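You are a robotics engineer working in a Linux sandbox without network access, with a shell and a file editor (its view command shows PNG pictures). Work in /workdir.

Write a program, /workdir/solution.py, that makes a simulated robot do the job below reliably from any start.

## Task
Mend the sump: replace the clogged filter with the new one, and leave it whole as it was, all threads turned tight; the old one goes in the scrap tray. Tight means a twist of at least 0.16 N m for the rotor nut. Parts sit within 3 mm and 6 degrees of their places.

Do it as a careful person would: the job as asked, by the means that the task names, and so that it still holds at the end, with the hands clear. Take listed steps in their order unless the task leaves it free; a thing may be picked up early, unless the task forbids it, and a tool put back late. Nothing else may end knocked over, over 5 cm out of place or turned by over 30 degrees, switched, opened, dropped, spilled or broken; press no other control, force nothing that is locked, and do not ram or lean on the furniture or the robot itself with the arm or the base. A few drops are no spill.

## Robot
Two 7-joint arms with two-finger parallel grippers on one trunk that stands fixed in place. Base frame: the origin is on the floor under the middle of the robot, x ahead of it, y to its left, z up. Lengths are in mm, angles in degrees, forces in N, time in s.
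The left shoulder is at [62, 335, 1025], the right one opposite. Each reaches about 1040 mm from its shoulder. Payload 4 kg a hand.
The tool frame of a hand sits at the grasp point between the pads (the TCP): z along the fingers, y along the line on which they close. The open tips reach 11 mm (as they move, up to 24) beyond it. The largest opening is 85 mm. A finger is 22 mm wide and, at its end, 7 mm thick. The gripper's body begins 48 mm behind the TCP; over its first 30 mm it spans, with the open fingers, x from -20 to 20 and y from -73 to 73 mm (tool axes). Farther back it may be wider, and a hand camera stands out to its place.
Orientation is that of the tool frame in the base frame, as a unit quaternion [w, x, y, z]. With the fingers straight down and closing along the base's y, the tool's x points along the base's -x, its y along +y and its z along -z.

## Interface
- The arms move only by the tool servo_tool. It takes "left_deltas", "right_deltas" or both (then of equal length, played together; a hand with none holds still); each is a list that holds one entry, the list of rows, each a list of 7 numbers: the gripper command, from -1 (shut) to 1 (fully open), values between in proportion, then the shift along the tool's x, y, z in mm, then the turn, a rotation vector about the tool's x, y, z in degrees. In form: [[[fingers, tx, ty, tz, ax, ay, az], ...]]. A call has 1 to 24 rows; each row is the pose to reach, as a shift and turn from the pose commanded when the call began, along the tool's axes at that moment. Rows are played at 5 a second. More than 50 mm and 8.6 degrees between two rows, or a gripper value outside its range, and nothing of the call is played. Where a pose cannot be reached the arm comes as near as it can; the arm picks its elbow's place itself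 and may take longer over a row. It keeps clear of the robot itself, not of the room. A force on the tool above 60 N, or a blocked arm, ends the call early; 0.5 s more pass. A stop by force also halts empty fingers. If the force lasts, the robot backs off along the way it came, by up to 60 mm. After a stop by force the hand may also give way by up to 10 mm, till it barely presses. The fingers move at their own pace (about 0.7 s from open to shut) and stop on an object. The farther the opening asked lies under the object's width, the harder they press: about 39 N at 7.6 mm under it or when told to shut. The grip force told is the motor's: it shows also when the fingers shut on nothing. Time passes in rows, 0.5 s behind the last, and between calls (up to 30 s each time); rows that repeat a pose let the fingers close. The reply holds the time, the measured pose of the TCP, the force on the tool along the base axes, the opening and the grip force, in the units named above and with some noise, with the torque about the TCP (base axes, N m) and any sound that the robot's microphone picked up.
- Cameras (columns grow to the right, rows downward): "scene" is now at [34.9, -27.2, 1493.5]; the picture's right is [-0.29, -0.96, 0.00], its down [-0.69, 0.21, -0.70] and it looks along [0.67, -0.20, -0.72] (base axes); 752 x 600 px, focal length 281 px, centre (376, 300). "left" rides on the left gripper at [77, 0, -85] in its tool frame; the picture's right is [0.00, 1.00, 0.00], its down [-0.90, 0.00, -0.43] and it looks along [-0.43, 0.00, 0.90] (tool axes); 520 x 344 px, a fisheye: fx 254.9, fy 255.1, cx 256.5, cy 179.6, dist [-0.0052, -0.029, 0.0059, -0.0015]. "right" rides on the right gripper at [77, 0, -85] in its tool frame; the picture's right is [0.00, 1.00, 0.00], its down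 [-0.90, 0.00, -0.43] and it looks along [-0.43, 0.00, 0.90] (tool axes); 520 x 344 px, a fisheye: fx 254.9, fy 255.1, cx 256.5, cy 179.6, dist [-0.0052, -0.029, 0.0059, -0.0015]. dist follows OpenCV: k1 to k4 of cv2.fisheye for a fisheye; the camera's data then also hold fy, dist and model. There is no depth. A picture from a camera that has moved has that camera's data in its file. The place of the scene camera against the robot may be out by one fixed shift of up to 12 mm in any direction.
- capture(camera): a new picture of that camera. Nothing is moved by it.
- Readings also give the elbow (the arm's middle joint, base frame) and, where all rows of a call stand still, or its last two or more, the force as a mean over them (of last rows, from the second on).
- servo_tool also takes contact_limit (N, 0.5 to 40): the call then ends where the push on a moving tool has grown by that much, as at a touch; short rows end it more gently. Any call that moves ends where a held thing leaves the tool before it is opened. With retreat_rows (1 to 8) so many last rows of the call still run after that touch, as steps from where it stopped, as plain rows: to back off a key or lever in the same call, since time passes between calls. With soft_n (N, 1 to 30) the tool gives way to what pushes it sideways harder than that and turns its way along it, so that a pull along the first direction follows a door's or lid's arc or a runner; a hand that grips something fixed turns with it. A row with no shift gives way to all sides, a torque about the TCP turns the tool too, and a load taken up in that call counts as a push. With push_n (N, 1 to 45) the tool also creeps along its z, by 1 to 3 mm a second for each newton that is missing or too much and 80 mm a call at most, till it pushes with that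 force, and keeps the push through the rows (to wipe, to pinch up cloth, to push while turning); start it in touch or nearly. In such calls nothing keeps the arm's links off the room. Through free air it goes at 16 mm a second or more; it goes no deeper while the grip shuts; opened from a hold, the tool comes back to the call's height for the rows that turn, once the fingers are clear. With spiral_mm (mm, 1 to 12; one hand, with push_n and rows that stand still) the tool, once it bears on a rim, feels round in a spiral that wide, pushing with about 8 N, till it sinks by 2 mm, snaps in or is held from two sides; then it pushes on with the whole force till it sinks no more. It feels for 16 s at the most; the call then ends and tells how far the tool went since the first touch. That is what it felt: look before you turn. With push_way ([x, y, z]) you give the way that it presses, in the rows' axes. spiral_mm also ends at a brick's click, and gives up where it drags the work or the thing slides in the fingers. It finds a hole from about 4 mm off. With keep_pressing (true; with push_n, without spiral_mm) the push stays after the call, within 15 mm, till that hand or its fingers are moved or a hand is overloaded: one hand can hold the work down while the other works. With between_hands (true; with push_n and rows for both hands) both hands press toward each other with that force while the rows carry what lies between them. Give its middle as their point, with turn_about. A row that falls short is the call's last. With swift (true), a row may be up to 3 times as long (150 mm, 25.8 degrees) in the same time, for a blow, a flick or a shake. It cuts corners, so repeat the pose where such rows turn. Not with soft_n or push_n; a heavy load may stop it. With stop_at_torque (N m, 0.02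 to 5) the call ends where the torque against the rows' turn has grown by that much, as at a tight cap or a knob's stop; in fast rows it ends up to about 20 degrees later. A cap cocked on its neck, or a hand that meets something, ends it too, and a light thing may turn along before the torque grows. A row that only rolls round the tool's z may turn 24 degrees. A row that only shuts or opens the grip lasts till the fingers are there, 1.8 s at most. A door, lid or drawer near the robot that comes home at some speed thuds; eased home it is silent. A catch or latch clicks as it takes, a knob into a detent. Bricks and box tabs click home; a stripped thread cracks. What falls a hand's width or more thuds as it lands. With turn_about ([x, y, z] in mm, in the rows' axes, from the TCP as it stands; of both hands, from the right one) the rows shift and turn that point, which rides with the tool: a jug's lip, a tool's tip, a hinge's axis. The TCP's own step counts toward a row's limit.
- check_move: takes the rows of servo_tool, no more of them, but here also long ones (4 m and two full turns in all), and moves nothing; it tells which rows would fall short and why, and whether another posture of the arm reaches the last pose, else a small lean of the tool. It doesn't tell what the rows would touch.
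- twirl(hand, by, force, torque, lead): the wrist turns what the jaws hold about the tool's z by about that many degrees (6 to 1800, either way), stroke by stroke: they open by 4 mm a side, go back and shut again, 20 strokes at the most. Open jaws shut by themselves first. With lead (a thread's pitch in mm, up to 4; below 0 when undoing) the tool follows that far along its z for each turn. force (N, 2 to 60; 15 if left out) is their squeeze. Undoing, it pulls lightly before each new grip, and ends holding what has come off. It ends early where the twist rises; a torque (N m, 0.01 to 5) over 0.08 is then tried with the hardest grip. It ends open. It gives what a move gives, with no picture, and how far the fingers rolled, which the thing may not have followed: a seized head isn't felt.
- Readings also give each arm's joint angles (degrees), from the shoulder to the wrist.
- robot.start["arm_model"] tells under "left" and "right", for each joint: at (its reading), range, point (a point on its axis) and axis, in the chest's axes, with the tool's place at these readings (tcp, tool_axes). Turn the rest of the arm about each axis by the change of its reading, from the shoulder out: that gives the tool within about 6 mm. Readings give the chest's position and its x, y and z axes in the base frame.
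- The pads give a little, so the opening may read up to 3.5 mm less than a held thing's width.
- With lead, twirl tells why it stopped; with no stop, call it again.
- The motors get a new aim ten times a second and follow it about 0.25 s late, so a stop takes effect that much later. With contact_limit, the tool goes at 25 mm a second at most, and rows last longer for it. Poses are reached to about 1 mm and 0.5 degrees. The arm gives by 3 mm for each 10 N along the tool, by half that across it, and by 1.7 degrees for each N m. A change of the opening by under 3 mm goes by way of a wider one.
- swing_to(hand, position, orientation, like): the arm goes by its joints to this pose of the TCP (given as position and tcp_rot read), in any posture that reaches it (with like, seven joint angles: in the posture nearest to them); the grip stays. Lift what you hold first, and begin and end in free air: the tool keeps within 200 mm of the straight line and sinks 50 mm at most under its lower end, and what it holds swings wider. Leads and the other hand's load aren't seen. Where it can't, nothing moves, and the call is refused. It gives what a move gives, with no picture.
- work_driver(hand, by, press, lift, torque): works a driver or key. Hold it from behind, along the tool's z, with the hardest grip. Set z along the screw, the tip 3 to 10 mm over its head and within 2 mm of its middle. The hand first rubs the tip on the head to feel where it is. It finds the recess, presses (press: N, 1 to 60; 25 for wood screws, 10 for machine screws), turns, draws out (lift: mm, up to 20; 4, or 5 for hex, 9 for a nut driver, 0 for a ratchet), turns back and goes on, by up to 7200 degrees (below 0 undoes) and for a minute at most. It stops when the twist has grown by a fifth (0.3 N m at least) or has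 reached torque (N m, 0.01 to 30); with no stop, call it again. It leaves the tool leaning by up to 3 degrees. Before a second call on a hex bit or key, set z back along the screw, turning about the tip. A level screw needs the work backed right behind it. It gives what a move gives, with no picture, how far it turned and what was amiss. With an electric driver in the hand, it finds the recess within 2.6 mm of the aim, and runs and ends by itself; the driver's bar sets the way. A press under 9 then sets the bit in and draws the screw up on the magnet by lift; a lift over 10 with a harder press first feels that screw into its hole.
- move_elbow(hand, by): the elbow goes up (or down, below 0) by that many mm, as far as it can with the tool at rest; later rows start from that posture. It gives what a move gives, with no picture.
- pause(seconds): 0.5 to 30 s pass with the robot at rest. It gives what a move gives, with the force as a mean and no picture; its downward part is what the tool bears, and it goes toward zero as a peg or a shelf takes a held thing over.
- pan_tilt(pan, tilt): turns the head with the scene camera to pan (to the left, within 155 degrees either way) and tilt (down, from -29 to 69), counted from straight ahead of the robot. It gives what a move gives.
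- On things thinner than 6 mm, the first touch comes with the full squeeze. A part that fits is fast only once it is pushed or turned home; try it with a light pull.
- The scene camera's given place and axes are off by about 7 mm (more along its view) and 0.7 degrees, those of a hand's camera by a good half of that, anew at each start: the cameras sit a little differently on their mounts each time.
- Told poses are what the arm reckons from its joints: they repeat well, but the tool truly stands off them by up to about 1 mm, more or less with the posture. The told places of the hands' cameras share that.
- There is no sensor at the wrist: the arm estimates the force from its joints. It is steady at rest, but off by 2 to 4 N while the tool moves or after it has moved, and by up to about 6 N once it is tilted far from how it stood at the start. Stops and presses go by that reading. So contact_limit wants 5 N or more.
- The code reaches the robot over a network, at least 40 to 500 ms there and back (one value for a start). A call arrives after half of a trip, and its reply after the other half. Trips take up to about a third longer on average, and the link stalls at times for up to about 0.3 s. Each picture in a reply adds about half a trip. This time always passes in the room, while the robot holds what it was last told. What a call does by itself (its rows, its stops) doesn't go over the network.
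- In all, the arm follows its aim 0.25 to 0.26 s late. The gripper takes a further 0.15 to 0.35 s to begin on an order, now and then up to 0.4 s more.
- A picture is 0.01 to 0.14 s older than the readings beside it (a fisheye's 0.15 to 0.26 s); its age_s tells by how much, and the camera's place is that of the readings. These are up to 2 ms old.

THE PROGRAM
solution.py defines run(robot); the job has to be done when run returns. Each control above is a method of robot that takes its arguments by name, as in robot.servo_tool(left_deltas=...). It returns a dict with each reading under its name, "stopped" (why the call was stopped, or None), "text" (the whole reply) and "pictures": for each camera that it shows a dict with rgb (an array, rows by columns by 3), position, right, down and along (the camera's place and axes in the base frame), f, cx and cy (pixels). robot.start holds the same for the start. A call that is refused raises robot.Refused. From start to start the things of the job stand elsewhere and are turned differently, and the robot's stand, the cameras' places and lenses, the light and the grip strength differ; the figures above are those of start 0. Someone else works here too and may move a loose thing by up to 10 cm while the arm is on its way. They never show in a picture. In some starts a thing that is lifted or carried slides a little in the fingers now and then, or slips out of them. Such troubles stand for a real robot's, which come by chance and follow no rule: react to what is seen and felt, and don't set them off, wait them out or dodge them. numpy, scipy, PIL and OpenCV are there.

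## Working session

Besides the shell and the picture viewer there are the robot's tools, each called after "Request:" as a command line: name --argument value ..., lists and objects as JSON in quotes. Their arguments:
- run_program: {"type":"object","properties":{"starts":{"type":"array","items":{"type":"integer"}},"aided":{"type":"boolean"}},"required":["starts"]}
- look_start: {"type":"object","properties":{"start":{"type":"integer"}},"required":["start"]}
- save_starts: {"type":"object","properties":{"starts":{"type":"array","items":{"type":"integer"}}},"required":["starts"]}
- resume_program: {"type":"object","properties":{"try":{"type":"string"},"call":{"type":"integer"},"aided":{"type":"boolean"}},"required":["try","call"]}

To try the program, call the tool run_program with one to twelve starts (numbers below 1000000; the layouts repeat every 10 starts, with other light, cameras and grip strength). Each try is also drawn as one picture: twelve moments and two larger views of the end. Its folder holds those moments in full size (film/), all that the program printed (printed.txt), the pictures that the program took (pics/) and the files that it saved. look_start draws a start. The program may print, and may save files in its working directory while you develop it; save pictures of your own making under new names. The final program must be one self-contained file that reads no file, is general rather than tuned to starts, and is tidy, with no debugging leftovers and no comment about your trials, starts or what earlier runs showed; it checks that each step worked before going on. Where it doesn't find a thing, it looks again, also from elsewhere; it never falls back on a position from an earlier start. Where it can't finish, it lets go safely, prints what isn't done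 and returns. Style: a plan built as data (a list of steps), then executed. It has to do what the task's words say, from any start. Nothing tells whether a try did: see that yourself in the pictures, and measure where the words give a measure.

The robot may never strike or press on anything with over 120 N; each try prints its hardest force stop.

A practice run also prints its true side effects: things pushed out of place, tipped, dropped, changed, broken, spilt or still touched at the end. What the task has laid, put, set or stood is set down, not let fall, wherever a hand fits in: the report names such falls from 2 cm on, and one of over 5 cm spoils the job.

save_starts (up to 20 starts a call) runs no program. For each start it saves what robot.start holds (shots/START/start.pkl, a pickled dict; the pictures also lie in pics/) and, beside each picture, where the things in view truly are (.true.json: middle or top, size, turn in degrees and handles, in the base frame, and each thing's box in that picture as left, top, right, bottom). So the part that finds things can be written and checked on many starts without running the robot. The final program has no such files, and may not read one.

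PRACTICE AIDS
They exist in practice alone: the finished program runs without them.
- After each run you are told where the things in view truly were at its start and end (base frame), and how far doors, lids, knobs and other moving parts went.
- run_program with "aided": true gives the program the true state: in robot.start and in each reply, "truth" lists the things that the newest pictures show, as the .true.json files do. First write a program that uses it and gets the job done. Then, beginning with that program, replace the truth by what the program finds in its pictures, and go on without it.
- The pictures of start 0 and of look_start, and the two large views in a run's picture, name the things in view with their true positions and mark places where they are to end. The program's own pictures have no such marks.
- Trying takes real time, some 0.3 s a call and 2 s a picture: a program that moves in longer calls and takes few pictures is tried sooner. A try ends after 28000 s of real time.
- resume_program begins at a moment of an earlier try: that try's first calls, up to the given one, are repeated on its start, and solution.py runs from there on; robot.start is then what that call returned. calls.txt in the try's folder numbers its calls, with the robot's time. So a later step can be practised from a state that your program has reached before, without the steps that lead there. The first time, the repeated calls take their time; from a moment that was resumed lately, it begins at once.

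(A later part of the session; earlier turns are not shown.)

```bash
cd /workdir && cat src/3_*.py src/4_*.py
```

```text
# ---------------------------------------------------------------- vision

TABLE_CHROMA = np.array([-0.19, -0.135])       # log(R/G), log(B/G) of the bench top
FREE = (30.0, 30.0, 30.0, 30.0, 30.0, 30.0)    # leeway of a fit: shifts along and turns about x, y, z
LEVEL = (30.0, 30.0, 0.3, 0.0, 0.0, 30.0)


def chroma(rgb):
    logs = np.log(cv2.GaussianBlur(rgb.astype(np.float32), (0, 0), 1.0) + 6)
    return logs[..., [0, 2]] - logs[..., [1]]


def vivid(colours):
    """The colours, with hue counting for more than brightness."""
    mean = colours.mean(-1, keepdims=True)
    return mean * np.float32(0.58) + (colours - mean) * np.float32(1.5)


def colour_cast(rgb):
    """The camera's colour cast, judged by the green bench top."""
    ab = chroma(rgb)
    green = (ab.sum(-1) < -0.2) & (ab.max(-1) < 0.03) & (rgb[..., 1] > 45)
    return np.median(ab[green], axis=0) - TABLE_CHROMA if green.sum() > 500 else np.zeros(2)


def camera_pose(picture):
    axes = np.array([picture["right"], picture["down"], picture["along"]], float).T
    return Pose(picture["position"], Rotation.from_matrix(axes).as_matrix())


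class View:
    """A picture with its camera, and the maps that outlines are scored on."""

    def __init__(self, picture, cast):
        self.rgb = np.asarray(picture["rgb"])
        self.told = self.camera = camera_pose(picture)
        self.focal = np.array([picture["f"], picture.get("fy", picture["f"])])
        self.centre = np.array([picture["cx"], picture["cy"]])
        self.dist = picture.get("dist") if picture.get("model") == "fisheye" else None
        self.chroma = chroma(self.rgb) - np.float32(cast)
        self.smooth = cv2.GaussianBlur(self.rgb.astype(np.float32), (0, 0), 0.7) + 18
        self.tone = vivid(np.log(self.smooth))
        self.usable = np.zeros(self.rgb.shape[:2], np.uint8)
        self.usable[3:-3, 3:-3] = 1
        if self.dist is not None:
            rows, columns = np.indices(self.usable.shape)
            self.usable[np.hypot(columns - self.centre[0], rows - self.centre[1]) > 1.02 * self.focal[0]] = 0
        self.hand, self.maps = None, {}

    def blank(self, image, points, border):
        """Clear the patch of the image that the points span."""
        hull = cv2.convexHull(self.project(points).round().astype(np.int32))
        cv2.fillConvexPoly(image, hull, 0)
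        cv2.polylines(image, [hull], True, 0, 2 * border - 1)

    def mask(self, points, border=2):
        self.blank(self.usable, points, border)
        self.maps = {}

    def mask_fingers(self, width):
        for b in finger_boxes(width):
            corners = self.hand(list(itertools.product(b[0:2], b[2:4], b[4:6])))
            self.mask((corners[:, None] + corners[None]).reshape(-1, 3) / 2)

    def project(self, points):
        q = (points - self.camera.p) @ self.camera.R
        if self.dist is None:
            return q[..., :2] / np.maximum(q[..., 2:], 1.0) * self.focal + self.centre
        r = np.hypot(q[..., 0], q[..., 1]) + 1e-9
        t = np.minimum(np.arctan2(r, q[..., 2]), 1.6)
        return q[..., :2] * (t * self.distortion(t) / r)[..., None] * self.focal + self.centre

    def distortion(self, t):
        t2, k = t * t, self.dist
        return 1 + t2 * (k[0] + t2 * (k[1] + t2 * (k[2] + t2 * k[3])))

    def ray(self, pixel):
        m = (np.asarray(pixel, float) - self.centre) / self.focal
        if self.dist is not None:
            t = d = np.linalg.norm(m) + 1e-9
            for _ in range(10):
                t = d / self.distortion(t)
            m = m * math.tan(t) / d
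        return unit(self.camera.R @ np.r_[m, 1.0])

    def on_level(self, pixel, z):
        ray = self.ray(pixel)
        return self.camera.p + ray * (z - self.camera.p[2]) / min(ray[2], -1e-3)

    def at(self, image, pixels):
        rows, columns = self.usable.shape
        return image[np.clip(pixels[..., 1] + 0.5, 0, rows - 1).astype(np.int32),
                     np.clip(pixels[..., 0] + 0.5, 0, columns - 1).astype(np.int32)]

    def likeness(self, colour):
        """How much each pixel is of that colour, from 0 to 1."""
        if colour not in self.maps:
            a, b = self.chroma[..., 0], self.chroma[..., 1]
            lit = ramp(self.rgb[..., 1], 20, 35)
            self.maps[colour] = np.float32({
                "green": lambda: ramp(a + b, -0.14, -0.22) * ramp(np.maximum(a, b), 0.02, -0.04) * lit,
                "grey": lambda: ramp(np.hypot(a + 0.01, b - 0.05), 0.19, 0.12),
                "orange": lambda: ramp(a, 0.22, 0.36) * ramp(b + 0.3 * a, -0.02, -0.12),
                "red": lambda: ramp(a, 0.3, 0.5) * ramp(b + 0.3 * a, -0.05, 0.05),
                "blue": lambda: ramp(b - a, 0.24, 0.38) * ramp(b, 0.1, 0.2),
                "brown": lambda: ramp(a - b, 0.1, 0.22) * ramp(a, -0.02, 0.04) * ramp(a, 0.45, 0.3),
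            }[colour]())
        return self.maps[colour]

    def blobs(self, colour, least=8):
        """Middles and areas of the patches of a colour, the largest first."""
        mask = np.uint8(self.likeness(colour) > 0.5) & self.usable
        _, _, stats, middles = cv2.connectedComponentsWithStats(mask)
        found = [(m, s[cv2.CC_STAT_AREA]) for m, s in zip(middles[1:], stats[1:])]
        return sorted((f for f in found if f[1] >= least), key=lambda f: -f[1])

    def field(self, colour, blur):
        """Per pixel: the edges' direction (as a doubled angle), the colour's slope, and use."""
        if (colour, blur) not in self.maps:
            gx, gy = (cv2.Sobel(self.tone, cv2.CV_32F, dx, 1 - dx, scale=0.125) for dx in (1, 0))
            xx, yy, xy = (gx * gx).sum(-1), (gy * gy).sum(-1), (gx * gy).sum(-1)
            gain = np.tanh(np.sqrt(xx + yy) / 0.035) / (xx + yy + 1e-4) * self.usable
            edges = cv2.GaussianBlur(np.dstack([(xx - yy) * gain, 2 * xy * gain]), (0, 0), blur)
            edges *= math.hypot(1, blur / 1.5)
            edges /= np.maximum(1, np.linalg.norm(edges, axis=-1, keepdims=True))
            like = cv2.GaussianBlur(self.likeness(colour), (0, 0), blur)
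            slope = [cv2.Sobel(like, cv2.CV_32F, dx, 1 - dx, scale=0.31 * math.hypot(blur, 1))
                     for dx in (1, 0)]
            self.maps[colour, blur] = np.dstack([edges, *slope, np.float32(self.usable)])
        return self.maps[colour, blur]

    def normals(self, points, tangents):
        """Pixels of edge points and their normals; those of a silhouette point outward."""
        pixels = self.project(points)
        t = unit(self.project(points + 0.5 * tangents) - pixels)
        return pixels, np.stack([-t[..., 1], t[..., 0]], -1)

    def nearest_edges(self, pixels, normals, reach):
        """Distance along each normal to the likeliest edge in the picture, and its weight."""
        steps = np.arange(-reach - 1, reach + 1.01, 0.5)
        grid = np.float32(pixels[:, None] + normals[:, None] * steps[:, None])
        tone = cv2.remap(self.smooth, grid[..., 0], grid[..., 1], cv2.INTER_CUBIC)
        tone = vivid(tone / np.maximum(tone.mean(1, keepdims=True), 18))
        slope = np.linalg.norm(tone[:, 2:] - tone[:, :-2], axis=-1)
        before, here, after, steps = slope[:, :-2], slope[:, 1:-1], slope[:, 2:], steps[2:-2]
        merit = ((here >= before) & (here > after)) * np.minimum(here, 0.12) * np.exp(-(steps / reach) ** 2)
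        best = np.arange(len(pixels)), merit.argmax(1)
        bend = np.minimum(before[best] - 2 * here[best] + after[best], -1e-6)
        offset = steps[best[1]] + np.clip(0.25 * (before[best] - after[best]) / bend, -0.25, 0.25)
        return offset, (merit[best] > 0) * ramp(here[best], 0.015, 0.07)


def score_poses(shape, many, views, blur):
    """How well the shape's outline and colour match the views at each of many poses."""
    p, R = many.p, many.R
    total, weight = np.zeros(len(p)), np.zeros(len(p))
    for view in views:
        field, frames = view.field(shape.colour, blur), R
        eye = unit(np.einsum("nij,ni->nj", R, view.camera.p - p) - shape.middle)
        if shape.is_round:
            frames = R @ Rotation.from_rotvec(np.outer(np.arctan2(eye[:, 1], eye[:, 0]), UP)).as_matrix()
            eye = np.c_[np.hypot(eye[:, 0], eye[:, 1]), 0 * eye[:, 0], eye[:, 2]]
        keys, group = np.unique(np.round(eye * (9 if shape.is_round else 3)), axis=0, return_inverse=True)
        for k, key in enumerate(keys):
            members = np.flatnonzero(group.ravel() == k)
            points, tangents, outer = shape.sketch(tuple(key))
            for some in np.array_split(members, 1 + len(members) // 4000):
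                turn = frames[some].transpose(0, 2, 1)
                pixels, normal = view.normals(points @ turn + p[some, None], tangents @ turn)
                c2, s2, gx, gy, use = np.moveaxis(view.at(field, pixels), -1, 0)
                nx, ny = normal[..., 0], normal[..., 1]
                edge = (c2 * (nx * nx - ny * ny) + 2 * s2 * nx * ny) * use
                contrast = -(gx * nx + gy * ny) * use * outer
                total[some] += 0.6 * edge.mean(1) + 0.4 * contrast.sum(1) / max(1, outer.sum())
                weight[some] += use.mean(1)
    return total / np.maximum(weight, 0.5 * weight + 0.3 * len(views))


def colour_share(shape, many, views):
    """At each pose, the share of the shape's core that shows its colour."""
    total, weight = 0.0, 1e-6
    for view in views:
        pixels = view.project(many(shape.core))
        use = view.at(view.usable, pixels)
        like = cv2.dilate(view.likeness(shape.colour), np.ones((5, 5)))
        total, weight = total + (view.at(like, pixels) * use).sum(1), weight + use.sum(1)
    return total / weight


def edge_equations(shape, pose, view, reach):
    """Edge points of the shape, their pixel offsets from the picture's edges, and weights.

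    Also gives how each offset changes as its point moves.
    """
    points, tangents, _ = shape.outline(pose.inv()(view.camera.p))
    points = pose(points)
    pixels, normals = view.normals(points, tangents @ pose.R.T)
    keep = view.at(view.usable, pixels) > 0
    points, pixels, normals = points[keep], pixels[keep], normals[keep]
    if not len(points):
        return points, np.zeros(0), np.zeros(0), points
    offset, weight = view.nearest_edges(pixels, normals, reach)
    rate = np.stack([((view.project(points + d) - pixels) * normals).sum(1) for d in 0.1 * np.eye(3)], 1)
    return points, offset, weight / (1 + (offset / (0.25 * reach)) ** 2), rate / 0.1


def motion_rates(points, rate, pivot, frame):
    """Change of the offsets with shifts along, and turns about, the frame's axes."""
    return np.c_[rate @ frame, np.radians(np.cross(points - pivot, rate) @ frame)]


def moved(pose, step, pivot, frame):
    turn = rot(*(frame @ step[3:]))
    return Pose(pivot + turn @ (pose.p - pivot) + frame @ step[:3], turn @ pose.R)


def refine(shape, pose, views, leeway, frame=np.eye(3), pivot=None, reaches=(4, 3, 2.5, 2, 2)):
    """Fit the pose to the pictures' edges, within a leeway about the pivot."""
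    pivot = pose(shape.middle) if pivot is None else pivot
    leeway, total, start = np.array(leeway, float), np.zeros(6), pose
    for reach in reaches:
        lhs, rhs = np.eye(6), -total
        for view in views:
            points, offset, weight, rate = edge_equations(shape, pose, view, reach)
            J = motion_rates(points, rate, pivot, frame) * leeway
            lhs, rhs = lhs + J.T @ (J * weight[:, None]), rhs + J.T @ (offset * weight)
        total = total + np.linalg.solve(lhs, rhs)
        pose = moved(start, total * leeway, pivot, frame)
    return pose


def support(shape, pose, views):
    """The share of the shape's edges that the pictures show just where they should be."""
    found, count = 0.0, 0
    for view in views:
        _, offset, weight, _ = edge_equations(shape, pose, view, 4)
        found, count = found + (np.minimum(1, 3 * weight) * ramp(abs(offset), 1.6, 0.8)).sum(), count + len(offset)
    return found / max(count, 30)


def search(shape, many, views, spread, frame=np.eye(3), pivot=None, seeds=30):
    """Climb from the likeliest of many poses to where the outline matches best.

    spread: size of the first trial steps, along and about the frame's axes.
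    pivot: the point of the shape that it is turned about.
    """
    many = many[colour_share(shape, many, views) > 0.55]
    if not len(many.p):
        return []
    many = many[np.argsort(-score_poses(shape, many, views, 4.0))[:seeds]]
    n, trials, random = len(many.p), 24, np.random.default_rng(0)
    pivot = shape.middle if pivot is None else pivot
    for blur, size in ((4.0, 1.0), (4.0, 0.8), (2.5, 0.6), (2.5, 0.4), (1.3, 0.3), (1.3, 0.2), (1.3, 0.12)):
        steps = random.normal(size=(n * trials, 6)) * np.array(spread) * size
        steps *= random.random((n * trials, 6)) < 0.6
        steps[::trials] = 0
        many = many[np.repeat(np.arange(n), trials)]
        R = Rotation.from_rotvec(steps[:, 3:] @ frame.T, degrees=True).as_matrix() @ many.R
        many = Pose(many.p + (many.R - R) @ pivot + steps[:, :3] @ frame.T, R)
        scores = score_poses(shape, many, views, blur).reshape(n, trials)
        many, scores = many[np.arange(n) * trials + scores.argmax(1)], scores.max(1)
    return [many[i] for i in np.argsort(-scores)[:4]]


def merit(shape, pose, views):
    """How sure a fit is: about 0.4 for clutter, 0.7 or more for a thing in plain view."""
    return (0.6 * support(shape, pose, views) + 0.5 * score_poses(shape, pose[None], views, 1.3)[0]
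            - 0.3 * (1 - colour_share(shape, pose[None], views)[0]))


def part_merit(part, pose, views, built_in=False):
    doubt = 0.35 * ramp(support(part.token, pose, views), 0.35, 0.2) if part.token else 0.0
    return merit(part.exposed if built_in else part.shape, pose, views) - doubt


def resting_poses(part, tilt, level, places, step):
    """Poses of a part that lies at this tilt on a level surface, its middle over the places."""
    shape, lean = part.shape, rot(x=tilt)
    lift = level - (shape.hull @ lean.T)[:, 2].min()
    yaws = [0.0] if shape.is_round and tilt in (0, 180) else np.arange(0, 360, step)
    R = np.repeat([rot(z=yaw) @ lean for yaw in yaws], len(places), 0)
    return Pose(np.c_[np.tile(places, (len(yaws), 1)) - (R @ shape.middle)[:, :2], np.full(len(R), lift)], R)


def places_round(centre, radius, step):
    grid = np.mgrid[-radius:radius + 1:step, -radius:radius + 1:step].reshape(2, -1).T
    return grid[np.linalg.norm(grid, axis=1) <= radius] + np.asarray(centre)[:2]


def find_resting(part, views, level, places, tilts):
    """Likely poses of a part at rest on a level surface, each with its merit."""
    shape, found = part.shape, []
    on_top = np.c_[places, np.full(len(places), level + shape.middle[2])]
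    near_colour = np.zeros(len(places), bool)
    for view in views:
        like = cv2.dilate(view.likeness(shape.colour) * view.usable, np.ones((15, 15)))
        near_colour |= view.at(like, view.project(on_top)) > 0.5
    if near_colour.any():
        for tilt in tilts:
            step = min(20.0, 600.0 / shape.radius)
            many = resting_poses(part, tilt, level, places[near_colour], step)
            for pose in search(shape, many, views, (4, 4, 0, 0, 0, step / 2)):
                pose = refine(shape, pose, views, LEVEL)
                found.append((part_merit(part, pose, views), pose))
    return found


def best_of(fits):
    return max([(0.0, None), *fits], key=lambda fit: fit[0])


def find_in_hand(part, expected, pads, view):
    """The pose of a held part, which may have slid between the pads."""
    shape, frame = part.shape, view.hand.R
    slides = Pose.stack([moved(expected, np.array([x, 0, z, 0, turn, 0]), pads, frame)
                         for x in (-8, -4, 0, 4, 8) for z in range(-8, 21, 4) for turn in range(-40, 41, 5)])
    roll = 0 if shape.is_round else 3
    found = search(shape, slides, [view], (2, 0, 2, 0, 3, roll), frame, expected.inv()(pads))
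    fits = [refine(shape, pose, [view], (4, 0.1, 4, 0.1, 4, roll), frame, pads) for pose in [expected] + found]
    return fits[np.argmax([merit(shape, pose, [view]) - 0.04 * bool(i) for i, pose in enumerate(fits)])]


def turned_like(part, pose, other):
    """Of the poses that look alike, the one that is turned most like the other."""
    turn = twist(pose.R.T @ other.R)
    if part.shape.is_round:
        return pose.spun(turn)
    return pose.spun(180) if part is not STRAINER and abs(turn) > 90 else pose


def calibrate(views, sump, correction, reaches):
    """Fit the hand camera's mounting error and the sump's pose to several views at once."""
    leeway = np.array([5, 5, 5, 0.5, 0.5, 0.5, 20, 20, 20, 0, 0, 10.0])
    total = np.r_[correction.p, rotvec(correction.R), np.zeros(6)] / np.maximum(leeway, 1e-9)
    start = sump
    for reach in reaches:
        lhs, rhs = np.eye(12), -total
        for view in views:
            view.camera = view.told @ correction
            points, offset, weight, rate = edge_equations(WHOLE_SUMP, sump, view, reach)
            J = np.c_[-motion_rates(points, rate, view.camera.p, view.told.R),
                      motion_rates(points, rate, sump.p, np.eye(3))] * leeway
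            lhs, rhs = lhs + J.T @ (J * weight[:, None]), rhs + J.T @ (offset * weight)
        total = total + np.linalg.solve(lhs, rhs)
        step = total * leeway
        correction, sump = Pose(step[:3], rot(*step[3:6])), moved(start, step[6:], start.p, np.eye(3))
    for view in views:
        view.camera = view.told @ correction
    return sump, correction


def triangulate(views, pixels, trust=1e3):
    """The point that the pixels show and, with little trust in its place, the camera's shift."""
    rows, values = [np.c_[np.zeros((3, 3)), trust * np.eye(3)]], [np.zeros(3)]
    for view, pixel in zip(views, pixels):
        ray = view.ray(pixel)
        across = np.eye(3) - np.outer(ray, ray)
        rows.append(np.c_[across, -across @ view.camera.R])
        values.append(across @ view.camera.p)
    solution = np.linalg.lstsq(np.vstack(rows), np.concatenate(values), rcond=None)[0]
    return solution[:3], solution[3:]


def sumps_in(views):
    """Rough poses of the sump from two views: a nut-sized orange patch with blue beside it."""
    found = []
    for blobs in itertools.product(*(view.blobs("orange", 12)[:12] for view in views)):
        nut, _ = triangulate(views, [middle for middle, _ in blobs])
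        scales = [length(nut - view.camera.p) / view.focal[0] for view in views]
        miss = sum(length(view.project(nut) - b[0]) * s for view, b, s in zip(views, blobs, scales))
        sizes = np.array([2 * math.sqrt(b[1] / math.pi) * s for b, s in zip(blobs, scales)])
        to_nut = [nut - view.on_level(middle, nut[2] - 55) for view in views for middle, _ in view.blobs("blue", 12)]
        to_nut = [v for v in to_nut if abs(length(v[:2]) - (POST_X - WELL_X)) < 35]
        if miss < 40 and abs(sizes - 31).max() < 10 and to_nut:
            R = rot(z=bearing(to_nut[0]))
            found.append((abs(sizes - 31).sum() + 0.2 * miss, Pose(nut - R @ NUT_MIDDLE, R)))
    return [pose for _, pose in sorted(found, key=lambda f: f[0])]


# ---------------------------------------------------------------- the arm

WRIST_BEHIND = 309.5
MAX_WRIST_REACH = 722.0
MAX_WIND = 135.0


class Trouble(Exception):
    """A move did not go as planned; looking again and another try may mend it."""


class Missing(Trouble):
    """A thing was looked for everywhere, in vain."""


def hand_rotation(yaw, lean=(0.0, 0.0, 0.0)):
    return rot(*lean) @ rot(z=yaw) @ FINGERS_DOWN


def lean_and_yaw(R):
    return swing(-UP, R[:, 2]), twist(R @ FINGERS_DOWN)


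class Arm:
    """One arm.  Every move is counted from the measured pose, so errors do not add up."""

    def __init__(self, robot, side):
        self.robot, self.side = robot, side
        self.sign = 1.0 if side == "left" else -1.0
        chest = Pose(robot.start["chest position"], np.array(robot.start["chest axes"]).T)
        self.shoulder = chest(robot.start["arm_model"][side]["point"][1])
        self.read(robot.start)
        self.opening = self.width

    def read(self, reply):
        w, x, y, z = reply[self.side + "_tcp_rot"]
        self.pose = Pose(reply[self.side + "_position"], Rotation.from_quat([x, y, z, w]).as_matrix())
        self.width = reply[self.side + "_width"]
        self.joints = reply[self.side + "_joint angles"]
        return reply["stopped"]

    def to_wrist(self, pose):
        return pose.p - WRIST_BEHIND * pose.axis - self.shoulder

    def heading(self, point):
        return bearing(point - self.shoulder)

    def wind(self, pose):
        """About how far the last joint is wound from the middle of its range."""
        return wrap(twist(pose.R @ FINGERS_DOWN) - bearing(self.to_wrist(pose)) - 180)

    def strain(self, pose, lift=0.0):
        """How awkward the pose is; infinite where it cannot be reached, or not lifted from."""
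        reach = np.maximum(length(self.to_wrist(pose)), length(self.to_wrist(pose.raised(lift))))
        wind, lean = abs(self.wind(pose)), 180 - pose.tilt
        cost = lean + 0.1 * wind + 0.4 * np.maximum(0, reach - 700)
        return np.where((300 < reach) & (reach < MAX_WRIST_REACH) & (wind < MAX_WIND) & (lean < 82),
                        cost, np.inf)

    def within_reach(self, pose):
        """The pose, drawn level toward the shoulder as far as reach needs."""
        wrist = self.to_wrist(pose)
        level = wrist * [1, 1, 0]
        excess = length(level) - np.sqrt(np.maximum(MAX_WRIST_REACH ** 2 - wrist[..., 2] ** 2, 0))
        return pose.shifted(-np.maximum(excess, 0)[..., None] * unit(level))

    def facing(self, point, back=0.0, wind=0.0, lean=0.0):
        """The pose with the tool's axis through the point, leaning outward as far as reach needs."""
        heading = self.heading(point)
        for outward in np.arange(lean, 50, 3.0):
            pose = Pose(point, hand_rotation(heading + 180 + wind, rot(z=heading) @ [0, -outward, 0]))
            if length(self.to_wrist(pose.backed(back))) < MAX_WRIST_REACH - 12:
                break
        return self.within_reach(pose.backed(back))

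    def play(self, poses, **options):
        """Run through the poses; returns why the arm stopped early, or None."""
        fingers = float(np.clip(self.opening / 42.5 - 1, -1, 1))
        for i in range(0, len(poses), 24):
            base = self.pose.inv()
            rows = [[fingers, *map(float, step.p), *map(float, rotvec(step.R))]
                    for step in (base @ pose for pose in poses[i:i + 24])]
            try:
                stopped = self.read(self.robot.servo_tool(**{self.side + "_deltas": [rows]}, **options))
            except self.robot.Refused as refusal:
                stopped = str(refusal)
            if stopped:
                return stopped
        return None

    def path(self, start, goal, step, least=1):
        """Poses from start to goal, turning the way round that the last joint allows."""
        (lean0, yaw0), (lean1, yaw1) = lean_and_yaw(start.R), lean_and_yaw(goal.R)
        wound = -self.sign * self.joints[6]
        turn = wrap(yaw1 - yaw0)
        if abs(turn) > 30:
            turn = (self.wind(goal) - wound - wrap(self.wind(start) - wound)
                    + wrap(bearing(self.to_wrist(goal)) - bearing(self.to_wrist(start))))
        n = math.ceil(max(length(goal.p - start.p) / step, (abs(turn) + length(lean1 - lean0)) / 7.0, least))
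        return [Pose(start.p + (goal.p - start.p) * t,
                     hand_rotation(yaw0 + turn * t, lean0 + (lean1 - lean0) * t))
                for t in np.arange(1, n + 1) / n]

    def move(self, goal, step=30.0, **options):
        return self.play(self.path(self.pose, goal, step) + [goal], **options)

    def settle(self, goal, tolerance=0.6):
        """Take out the little that is left between the measured pose and the goal."""
        for _ in range(2):
            if max(self.pose.apart(goal)) < tolerance or self.move(goal, 2.0):
                break

    def swing(self, goal):
        """Go to the pose by the joints, into the plain elbow-up posture."""
        x, y, z, w = map(float, Rotation.from_matrix(goal.R).as_quat())
        like = [-self.sign * bearing(self.to_wrist(goal)), 10, 0, 85, 0, 85, -self.sign * self.wind(goal)]
        try:
            self.read(self.robot.swing_to(hand=self.side, position=[float(v) for v in goal.p],
                                          orientation=[w, x, y, z], like=[float(v) for v in like]))
        except self.robot.Refused:
            self.move(goal)

    def set_opening(self, opening):
        self.opening = opening
        return self.play([self.pose])

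    def twirl(self, by, **options):
        stopped = self.read(self.robot.twirl(hand=self.side, by=by, force=30, **options))
        return stopped or ""
```

```bash
cd /workdir && cat src/5_*.py src/6_*.py
```

```text
# ---------------------------------------------------------------- the bench

CELL = 5.0
TALLEST_THING = 62.0
WALL = 1000.0
ON_BENCH, IN_TRAY, IN_SUMP = "on the bench", "in the scrap tray", "in the sump"


def grown(cells, by):
    return cv2.dilate(cells, cv2.getStructuringElement(cv2.MORPH_ELLIPSE, (2 * round(by / CELL) + 1,) * 2))


def depth_within(cells):
    return CELL * cv2.distanceTransform(cells, cv2.DIST_L2, 5)


def hover(part):
    """The gap that is kept under a carried part."""
    return 12 + 0.06 * part.shape.radius


class Bench:
    """What stands where, where there is room, and how a part can be gripped."""

    def __init__(self, sump, arm):
        self.sump, self.arm, self.level = sump, arm, sump.p[2]
        self.seats = {part: sump @ part.seat for part in (NUT, ROTOR, BASKET, STRAINER, OLD_FILTER)}
        self.where = dict(self.seats)
        self.seats[NEW_FILTER] = self.seats[OLD_FILTER]
        self.kept = {}      # room that is kept for parts still to come off
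        self.origin = sump.p[:2] - 900
        x, y = np.mgrid[0:1800:CELL, 0:1800:CELL] + self.origin[:, None, None]
        self.cells = np.dstack([x, y, np.full(x.shape, self.level)])
        self.green = np.zeros(x.shape, np.uint8)        # cells that have ever been seen bare
        self.bare = np.zeros(x.shape, np.uint8)         # and those that were when last seen

    def things(self, but=None):
        return [(HOUSING, self.sump)] + [(p.shape, pose) for p, pose in self.where.items() if p is not but]

    def fixtures(self):
        return [thing for thing in self.things() if thing[0] in (HOUSING, LEAFLET.shape)]

    def add_view(self, view, held=None):
        """Note where the view shows the bare bench top, and where something unknown covers it."""
        pixels, green = view.project(self.cells), view.likeness("green")
        steep = length(self.cells - view.camera.p) < 2.6 * (view.camera.p[2] - self.level)
        unknown = view.usable & (green < 0.1) & (view.rgb[..., 1] > 40)
        for shape, pose in self.things(held):
            view.blank(unknown, pose(shape.hull), 5)
        self.bare[steep & (view.at(unknown, pixels) > 0)] = 0
        self.bare[steep & (view.at(green * view.usable, pixels) > 0.5)] = 1
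        self.green |= self.bare

    def index(self, points):
        cell = np.clip(np.round((points[..., :2] - self.origin) / CELL), 0, len(self.cells) - 1)
        return tuple(np.moveaxis(cell.astype(int), -1, 0))

    def spanned(self, points):
        outline = cv2.convexHull(np.int32(np.c_[self.index(points)[::-1]]))
        return cv2.fillConvexPoly(np.zeros_like(self.green), outline, 1)

    def footprint(self, shape, pose, border=0.0):
        return grown(self.spanned(pose(shape.hull)), border) > 0

    def top(self):
        """The cells of the bench top, whether covered or not."""
        _, labels, stats, _ = cv2.connectedComponentsWithStats(self.green)
        return self.spanned(self.cells[labels == 1 + stats[1:, cv2.CC_STAT_AREA].argmax()])

    def free(self):
        return cv2.morphologyEx(self.bare, cv2.MORPH_CLOSE, np.ones((4, 4)))

    def relief(self, but=None):
        """How high the known things stand on each cell."""
        heights = np.zeros(self.green.shape, np.float32)
        for shape, pose in self.things(but):
            points = pose(shape.points(4))
            np.maximum.at(heights, self.index(points), np.float32(points[:, 2] - self.level))
        return heights

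    def hazards(self, but, low):
        """The relief with a margin, with whatever may stand where the top is not seen, and walls."""
        unseen = self.free() == 0 if low else np.ones(self.green.shape, bool)
        for shape, pose in self.things(but) if low else []:
            unseen[self.footprint(shape, pose, 15)] = False
        robot = self.arm.shoulder + np.array([[0, -400, 0], [0, 400, 0]])
        room = self.spanned(np.r_[self.cells[self.top() > 0], robot])
        heights = np.maximum(self.relief(but), np.float32(TALLEST_THING * unseen))
        return np.where(depth_within(room) < 30, WALL, grown(heights, 10))

    def rise_needed(self, points, many, heights):
        """How far each of many poses must rise for its points to be above the heights."""
        points = many(points)
        return (heights[self.index(points)] + self.level - points[..., 2]).max(-1)

    def open_ground(self, places, eye=None):
        """Those of the places at which a loose thing can stand on the bench, and be seen by the eye."""
        keep = grown(self.top(), 20)[self.index(places)] > 0
        for shape, pose in self.fixtures():
            points = pose.inv()(np.c_[places, np.full(len(places), self.level + 20)])
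            keep &= shape.gap(points) > 5
            if eye is not None:
                keep &= ~shape.hides(pose.inv()(eye), points)
        return places[keep]

    def possible(self, part, pose):
        """Whether the part can be there without going through what is fixed."""
        return all(gap_between(part.shape, pose, *fixture) > -4 for fixture in self.fixtures())

    def tumbled(self, part, centre, count):
        """Random poses in which a dropped part may have come to rest about the centre."""
        shape, random = part.shape, np.random.default_rng(0)
        if shape.is_round:
            tilts = random.choice(np.r_[np.repeat(part.rests, 30), 0:180:2], count)
        else:
            tilts = random.normal(0, 14, count)
        turns = np.c_[random.uniform(0, 360, count), tilts, random.uniform(0, 360, count)]
        R = Rotation.from_euler("ZXZ", turns, degrees=True).as_matrix()
        p = centre + np.c_[random.normal(0, 55, (count, 2)), np.zeros(count)] - R @ shape.middle
        heights = self.relief(part)
        heights[self.footprint(Shape([Cylinder(10, 0, 1, POST_X)]), self.sump, CELL)] = 0
        for some in np.array_split(np.arange(count), 20):
            p[some, 2] += self.rise_needed(shape.hull[::3], Pose(p[some], R[some]), heights)
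        if part in self.seats:
            some = np.flatnonzero(abs(tilts) < 30)[:count // 10]
            pivot = np.array([POST_X * (part is STRAINER), 0, 0])
            p[some] = (self.seats[part](pivot) - R[some] @ pivot
                       + np.outer(random.uniform(0, part.entry, len(some)), UP))
        return Pose(p, R)

    def height(self, shape, pose):
        return pose(shape.hull)[:, 2].min() - self.level

    def clearance(self, shape, pose, but=None):
        """The least gap between the shape and the bench with what stands on it."""
        return min(self.height(shape, pose), *(gap_between(shape, pose, *t) for t in self.things(but)))

    def place_of(self, part, pose):
        """Where the part is at rest in this pose; None if it is nowhere proper."""
        if part in self.seats:
            x, y, z = self.seats[part].inv()(pose.p)
            turned = abs(wrap(pose.yaw - self.sump.yaw)) if part is STRAINER else 0
            if math.hypot(x, y) < 4 and -4 < z < (12 if part is NUT else 3) and max(pose.tilt, turned) < 4:
                return IN_SUMP
            x, y, z = self.where.get(TRAY, self.sump).inv()(pose(part.shape.middle))
            if abs(x) < 55 and abs(y) < 45 and z < 45:
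                return IN_TRAY
        flat = min(abs(pose.tilt - tilt) for tilt in part.rests) < 4
        return ON_BENCH if flat and self.height(part.shape, pose) < 3 else None

    def hand_fits(self, part, hand, opening, margin):
        """Whether the open hand can come to this pose along its own axis."""
        return all(self.clearance(hand_shape(opening), hand.backed(back), part) >= least
                   for back, least in ((0, 0.5), (7, margin), (25, margin), (45, margin)))

    def room_for(self, part):
        """For each cell, how far it is to anything but bare bench top."""
        free = self.free()
        for shape, pose in self.things(part) + [(p.shape, s) for p, s in self.kept.items() if p is not part]:
            if self.height(shape, pose) < 10:
                free[self.footprint(shape, pose)] = 0
        return depth_within(free)

    def spots(self, part, tilt=0):
        """Poses in which the part can be put on the bench, and how poor each one is."""
        shape, room, inside = part.shape, self.room_for(part), depth_within(self.top())
        places = self.cells[::3, ::3][room[::3, ::3] > 20][:, :2]
        reach = length(places - self.arm.shoulder[:2])
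        many = resting_poses(part, tilt, self.level, places[(reach > 380) & (reach < 780)], 15.0)
        corners = map(np.linspace, shape.hull.min(0), shape.hull.max(0), (7, 5, 2))
        under = self.index(many(list(itertools.product(*corners))))
        margin, outward = room[under].min(1), many.p - self.arm.shoulder
        reach = length(outward[:, :2])
        cost = (-np.minimum(margin, 35) - 0.4 * np.minimum(inside[under].min(1), 160 if shape.is_round else 90)
                + 0.12 * np.maximum(0, reach - 590) + 0.2 * np.maximum(0, reach - 680)
                + 0.05 * length(many.p - self.seats[part].p))
        if not shape.is_round:
            cost += 12 * abs(np.sin(np.radians(many.yaw - bearing(outward))))
        any_turn = shape.is_round and not tilt
        best = np.argsort(cost)
        best = best[margin[best] >= 10][:120 if any_turn else 1200]
        choices = list(itertools.product(best, ALL_ROUND if any_turn else [0]))
        return [many[i].spun(spin) for i, spin in choices], np.array([cost[i] for i, _ in choices])

    def targets(self, part, to):
        """Poses that the part may be brought to, and how poor each one is."""
        if to == ON_BENCH:
            return self.spots(part)
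        place = self.seats[part] if to == IN_SUMP else self.where[TRAY].raised(TRAY_FLOOR)
        poses = [place.spun(spin) for spin in (ALL_ROUND if part.shape.is_round else [0])]
        return poses, np.zeros(len(poses))

    def lift_from(self, part, pose):
        """How far the part must rise from this pose to be free."""
        seat = self.seats[part]
        if length((pose.p - seat.p)[:2]) < 20:
            return max(seat.p[2] + part.entry + 8 - pose.p[2], 10)
        return hover(part)

    def plan(self, part, pose, grips, targets):
        """The least awkward (grip, opening, target) that takes the part from its pose to a target.

        With no pose, the part is in the hand already.
        """
        poses, costs = targets
        if not poses:
            return None
        many, options = Pose.stack(poses), []
        for grip in grips:
            here = self.arm.strain(pose @ grip.pose, max(self.lift_from(part, pose), 40)) if pose else 0.0
            if np.isfinite(here):
                there = costs + self.arm.strain(many @ grip.pose, max(self.lift_from(part, poses[0]), 40))
                if np.isfinite(there.min()):
                    options.append((here + there.min(), grip, there))
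        options.sort(key=lambda option: option[0])
        for play, margin in ((16, 6), (9, 2)):
            for _, grip, there in options:
                opening = round(grip.width + play)
                if not pose or (gap_between(hand_shape(opening), grip.pose, part.shape, Pose()) > 0.5
                                and self.hand_fits(part, pose @ grip.pose, opening, margin)):
                    for i in np.argsort(there)[:40]:
                        if np.isfinite(there[i]) and self.hand_fits(part, poses[i] @ grip.pose, opening, margin):
                            return grip, opening, poses[i]
        return None

    def keep_room(self, parts):
        """Keep room on the bench for each of the parts, in this order of choice."""
        built_in = {part: self.where.pop(part) for part in parts}
        for part in parts:
            plan = self.plan(part, self.seats[part], part.grips, self.spots(part))
            if plan:
                self.kept[part] = plan[2]
        self.where.update(built_in)


# ---------------------------------------------------------------- getting about

TOUCH = 7.0             # the push that ends a careful move
LEG = 120.0             # how far a part is carried between two looks
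DETOURS = list(itertools.product((-220, -150, -90, -45, 45, 90, 150, 220), ((0, 0.4), (0.2, 0.8), (0.6, 1))))


class Mover:
    """Moves the working hand, and what it holds, clear of everything."""

    arm = bench = held = grip = None

    def held_pose(self, hand):
        return hand @ self.grip.pose.inv()

    def check_hold(self, stopped=None):
        if self.held and (self.arm.width < self.grip.width - 6 or "left the tool" in (stopped or "")):
            self.bench.where[self.held], self.held = self.held_pose(self.arm.pose), None
            raise Trouble("it slipped out of the fingers")

    def check_free(self, stopped):
        self.check_hold(stopped)
        if stopped:
            raise Trouble(f"the arm was stopped: {stopped}")

    def feel(self, goal, step):
        """Move till the goal or a touch that repeats; returns how far short the hand stays."""
        short = math.inf
        for _ in range(4):
            stopped = self.arm.move(goal, step, contact_limit=TOUCH)
            self.check_hold(stopped)
            before, short = short, length(goal.p - self.arm.pose.p)
            if not stopped or before - short < 1.5:
                break
        return short

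    def body(self):
        """Points all through the hand and what it holds, in the tool frame."""
        if not self.held:
            return np.r_[hand_shape(85).points(13), hand_shape(20).points(13)]
        return np.r_[hand_shape(round(self.grip.width)).points(13),
                     self.grip.pose.inv()(self.held.shape.points(13))]

    def route(self, goal, heights, aside=0.0, between=(0.2, 0.8)):
        """Poses on the way to the goal, each as low as the heights allow."""
        arm, start, body = self.arm, self.arm.pose, self.body()
        span = (goal.p - start.p) * [1, 1, 0]
        corners = np.outer([0, *between, 1], span) + np.outer([0, aside, aside, 0], np.cross(UP, unit(span)))
        along = np.r_[0, np.cumsum(length(np.diff(corners, axis=0)) + 1e-6)]
        way = Pose.stack([start] + arm.path(start, goal, math.inf, along[-1] / (10 if self.held else 25)))
        for k in (0, 1):
            way.p[:, k] = start.p[k] + np.interp(np.linspace(0, along[-1], len(way.p)), along, corners[:, k])
        for _ in range(2):
            z = way.p[:, 2] + self.bench.rise_needed(body, way, heights)
            z = maximum_filter1d(z, 3) + (hover(self.held) if self.held else 10)
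            z[0], z[-1] = max(z[0], start.p[2]), max(z[-1], goal.p[2])
            if not self.held:
                z = np.minimum(np.maximum.accumulate(z), np.maximum.accumulate(z[::-1])[::-1])
            if z.max() > self.bench.level + WALL:
                return None
            way = arm.within_reach(way.raised(z - way.p[:, 2]))
        return way

    def drop(self, way):
        return self.held_pose(way)(self.held.shape.hull)[..., 2].min(1) - self.bench.level

    def safest_route(self, goal, heights):
        """The way on which the held part stays lowest, and farthest from the bench's edges."""
        inside = depth_within(self.bench.top())

        def risk(way):
            exposure = (10 + self.drop(way)) * (1 + 3 * ramp(inside[self.bench.index(way.p)], 200, 40))
            return length(np.diff(way.p, axis=0)) @ exposure[1:]

        detours = DETOURS if length((goal.p - self.arm.pose.p)[:2]) > 70 else []
        ways = [self.route(goal, heights, *detour) for detour in [()] + detours]
        return min(filter(None, ways), key=risk, default=None)

    def travel(self, goal, opening=None, leg=math.inf):
        """Go to the goal, or stop at a low point after the length of a leg."""
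        arm, step = self.arm, 10.5 if self.held else 28
        heights = self.bench.hazards(self.held, low=bool(self.held))
        way = self.safest_route(goal, heights) if self.held else self.route(goal, heights)
        if not way:
            raise Trouble("there is no free way")
        poses = [way[i] for i in range(len(way.p))] + [goal]
        if self.held:
            gone = np.r_[0, np.cumsum(length(np.diff(way.p[:, :2], axis=0)))]
            halts = np.flatnonzero((gone > leg) & (gone < gone[-1] - 50) & (self.drop(way) < hover(self.held) + 5))
            poses = poses[:halts[0] + 1] if len(halts) else poses
        if arm.pose.apart(poses[0])[0] > 2:
            self.check_free(arm.move(poses[0], 5, contact_limit=25))
        if opening:
            arm.opening = opening
        rows = [row for a, b in zip(poses, poses[1:])
                for row in arm.path(a, b, step if b is not goal else min(step, 12))]
        self.check_free(arm.play(rows + rows[-1:]))
        if max(arm.pose.apart(poses[-1])) > 8:
            raise Trouble("the arm does not get there")
```

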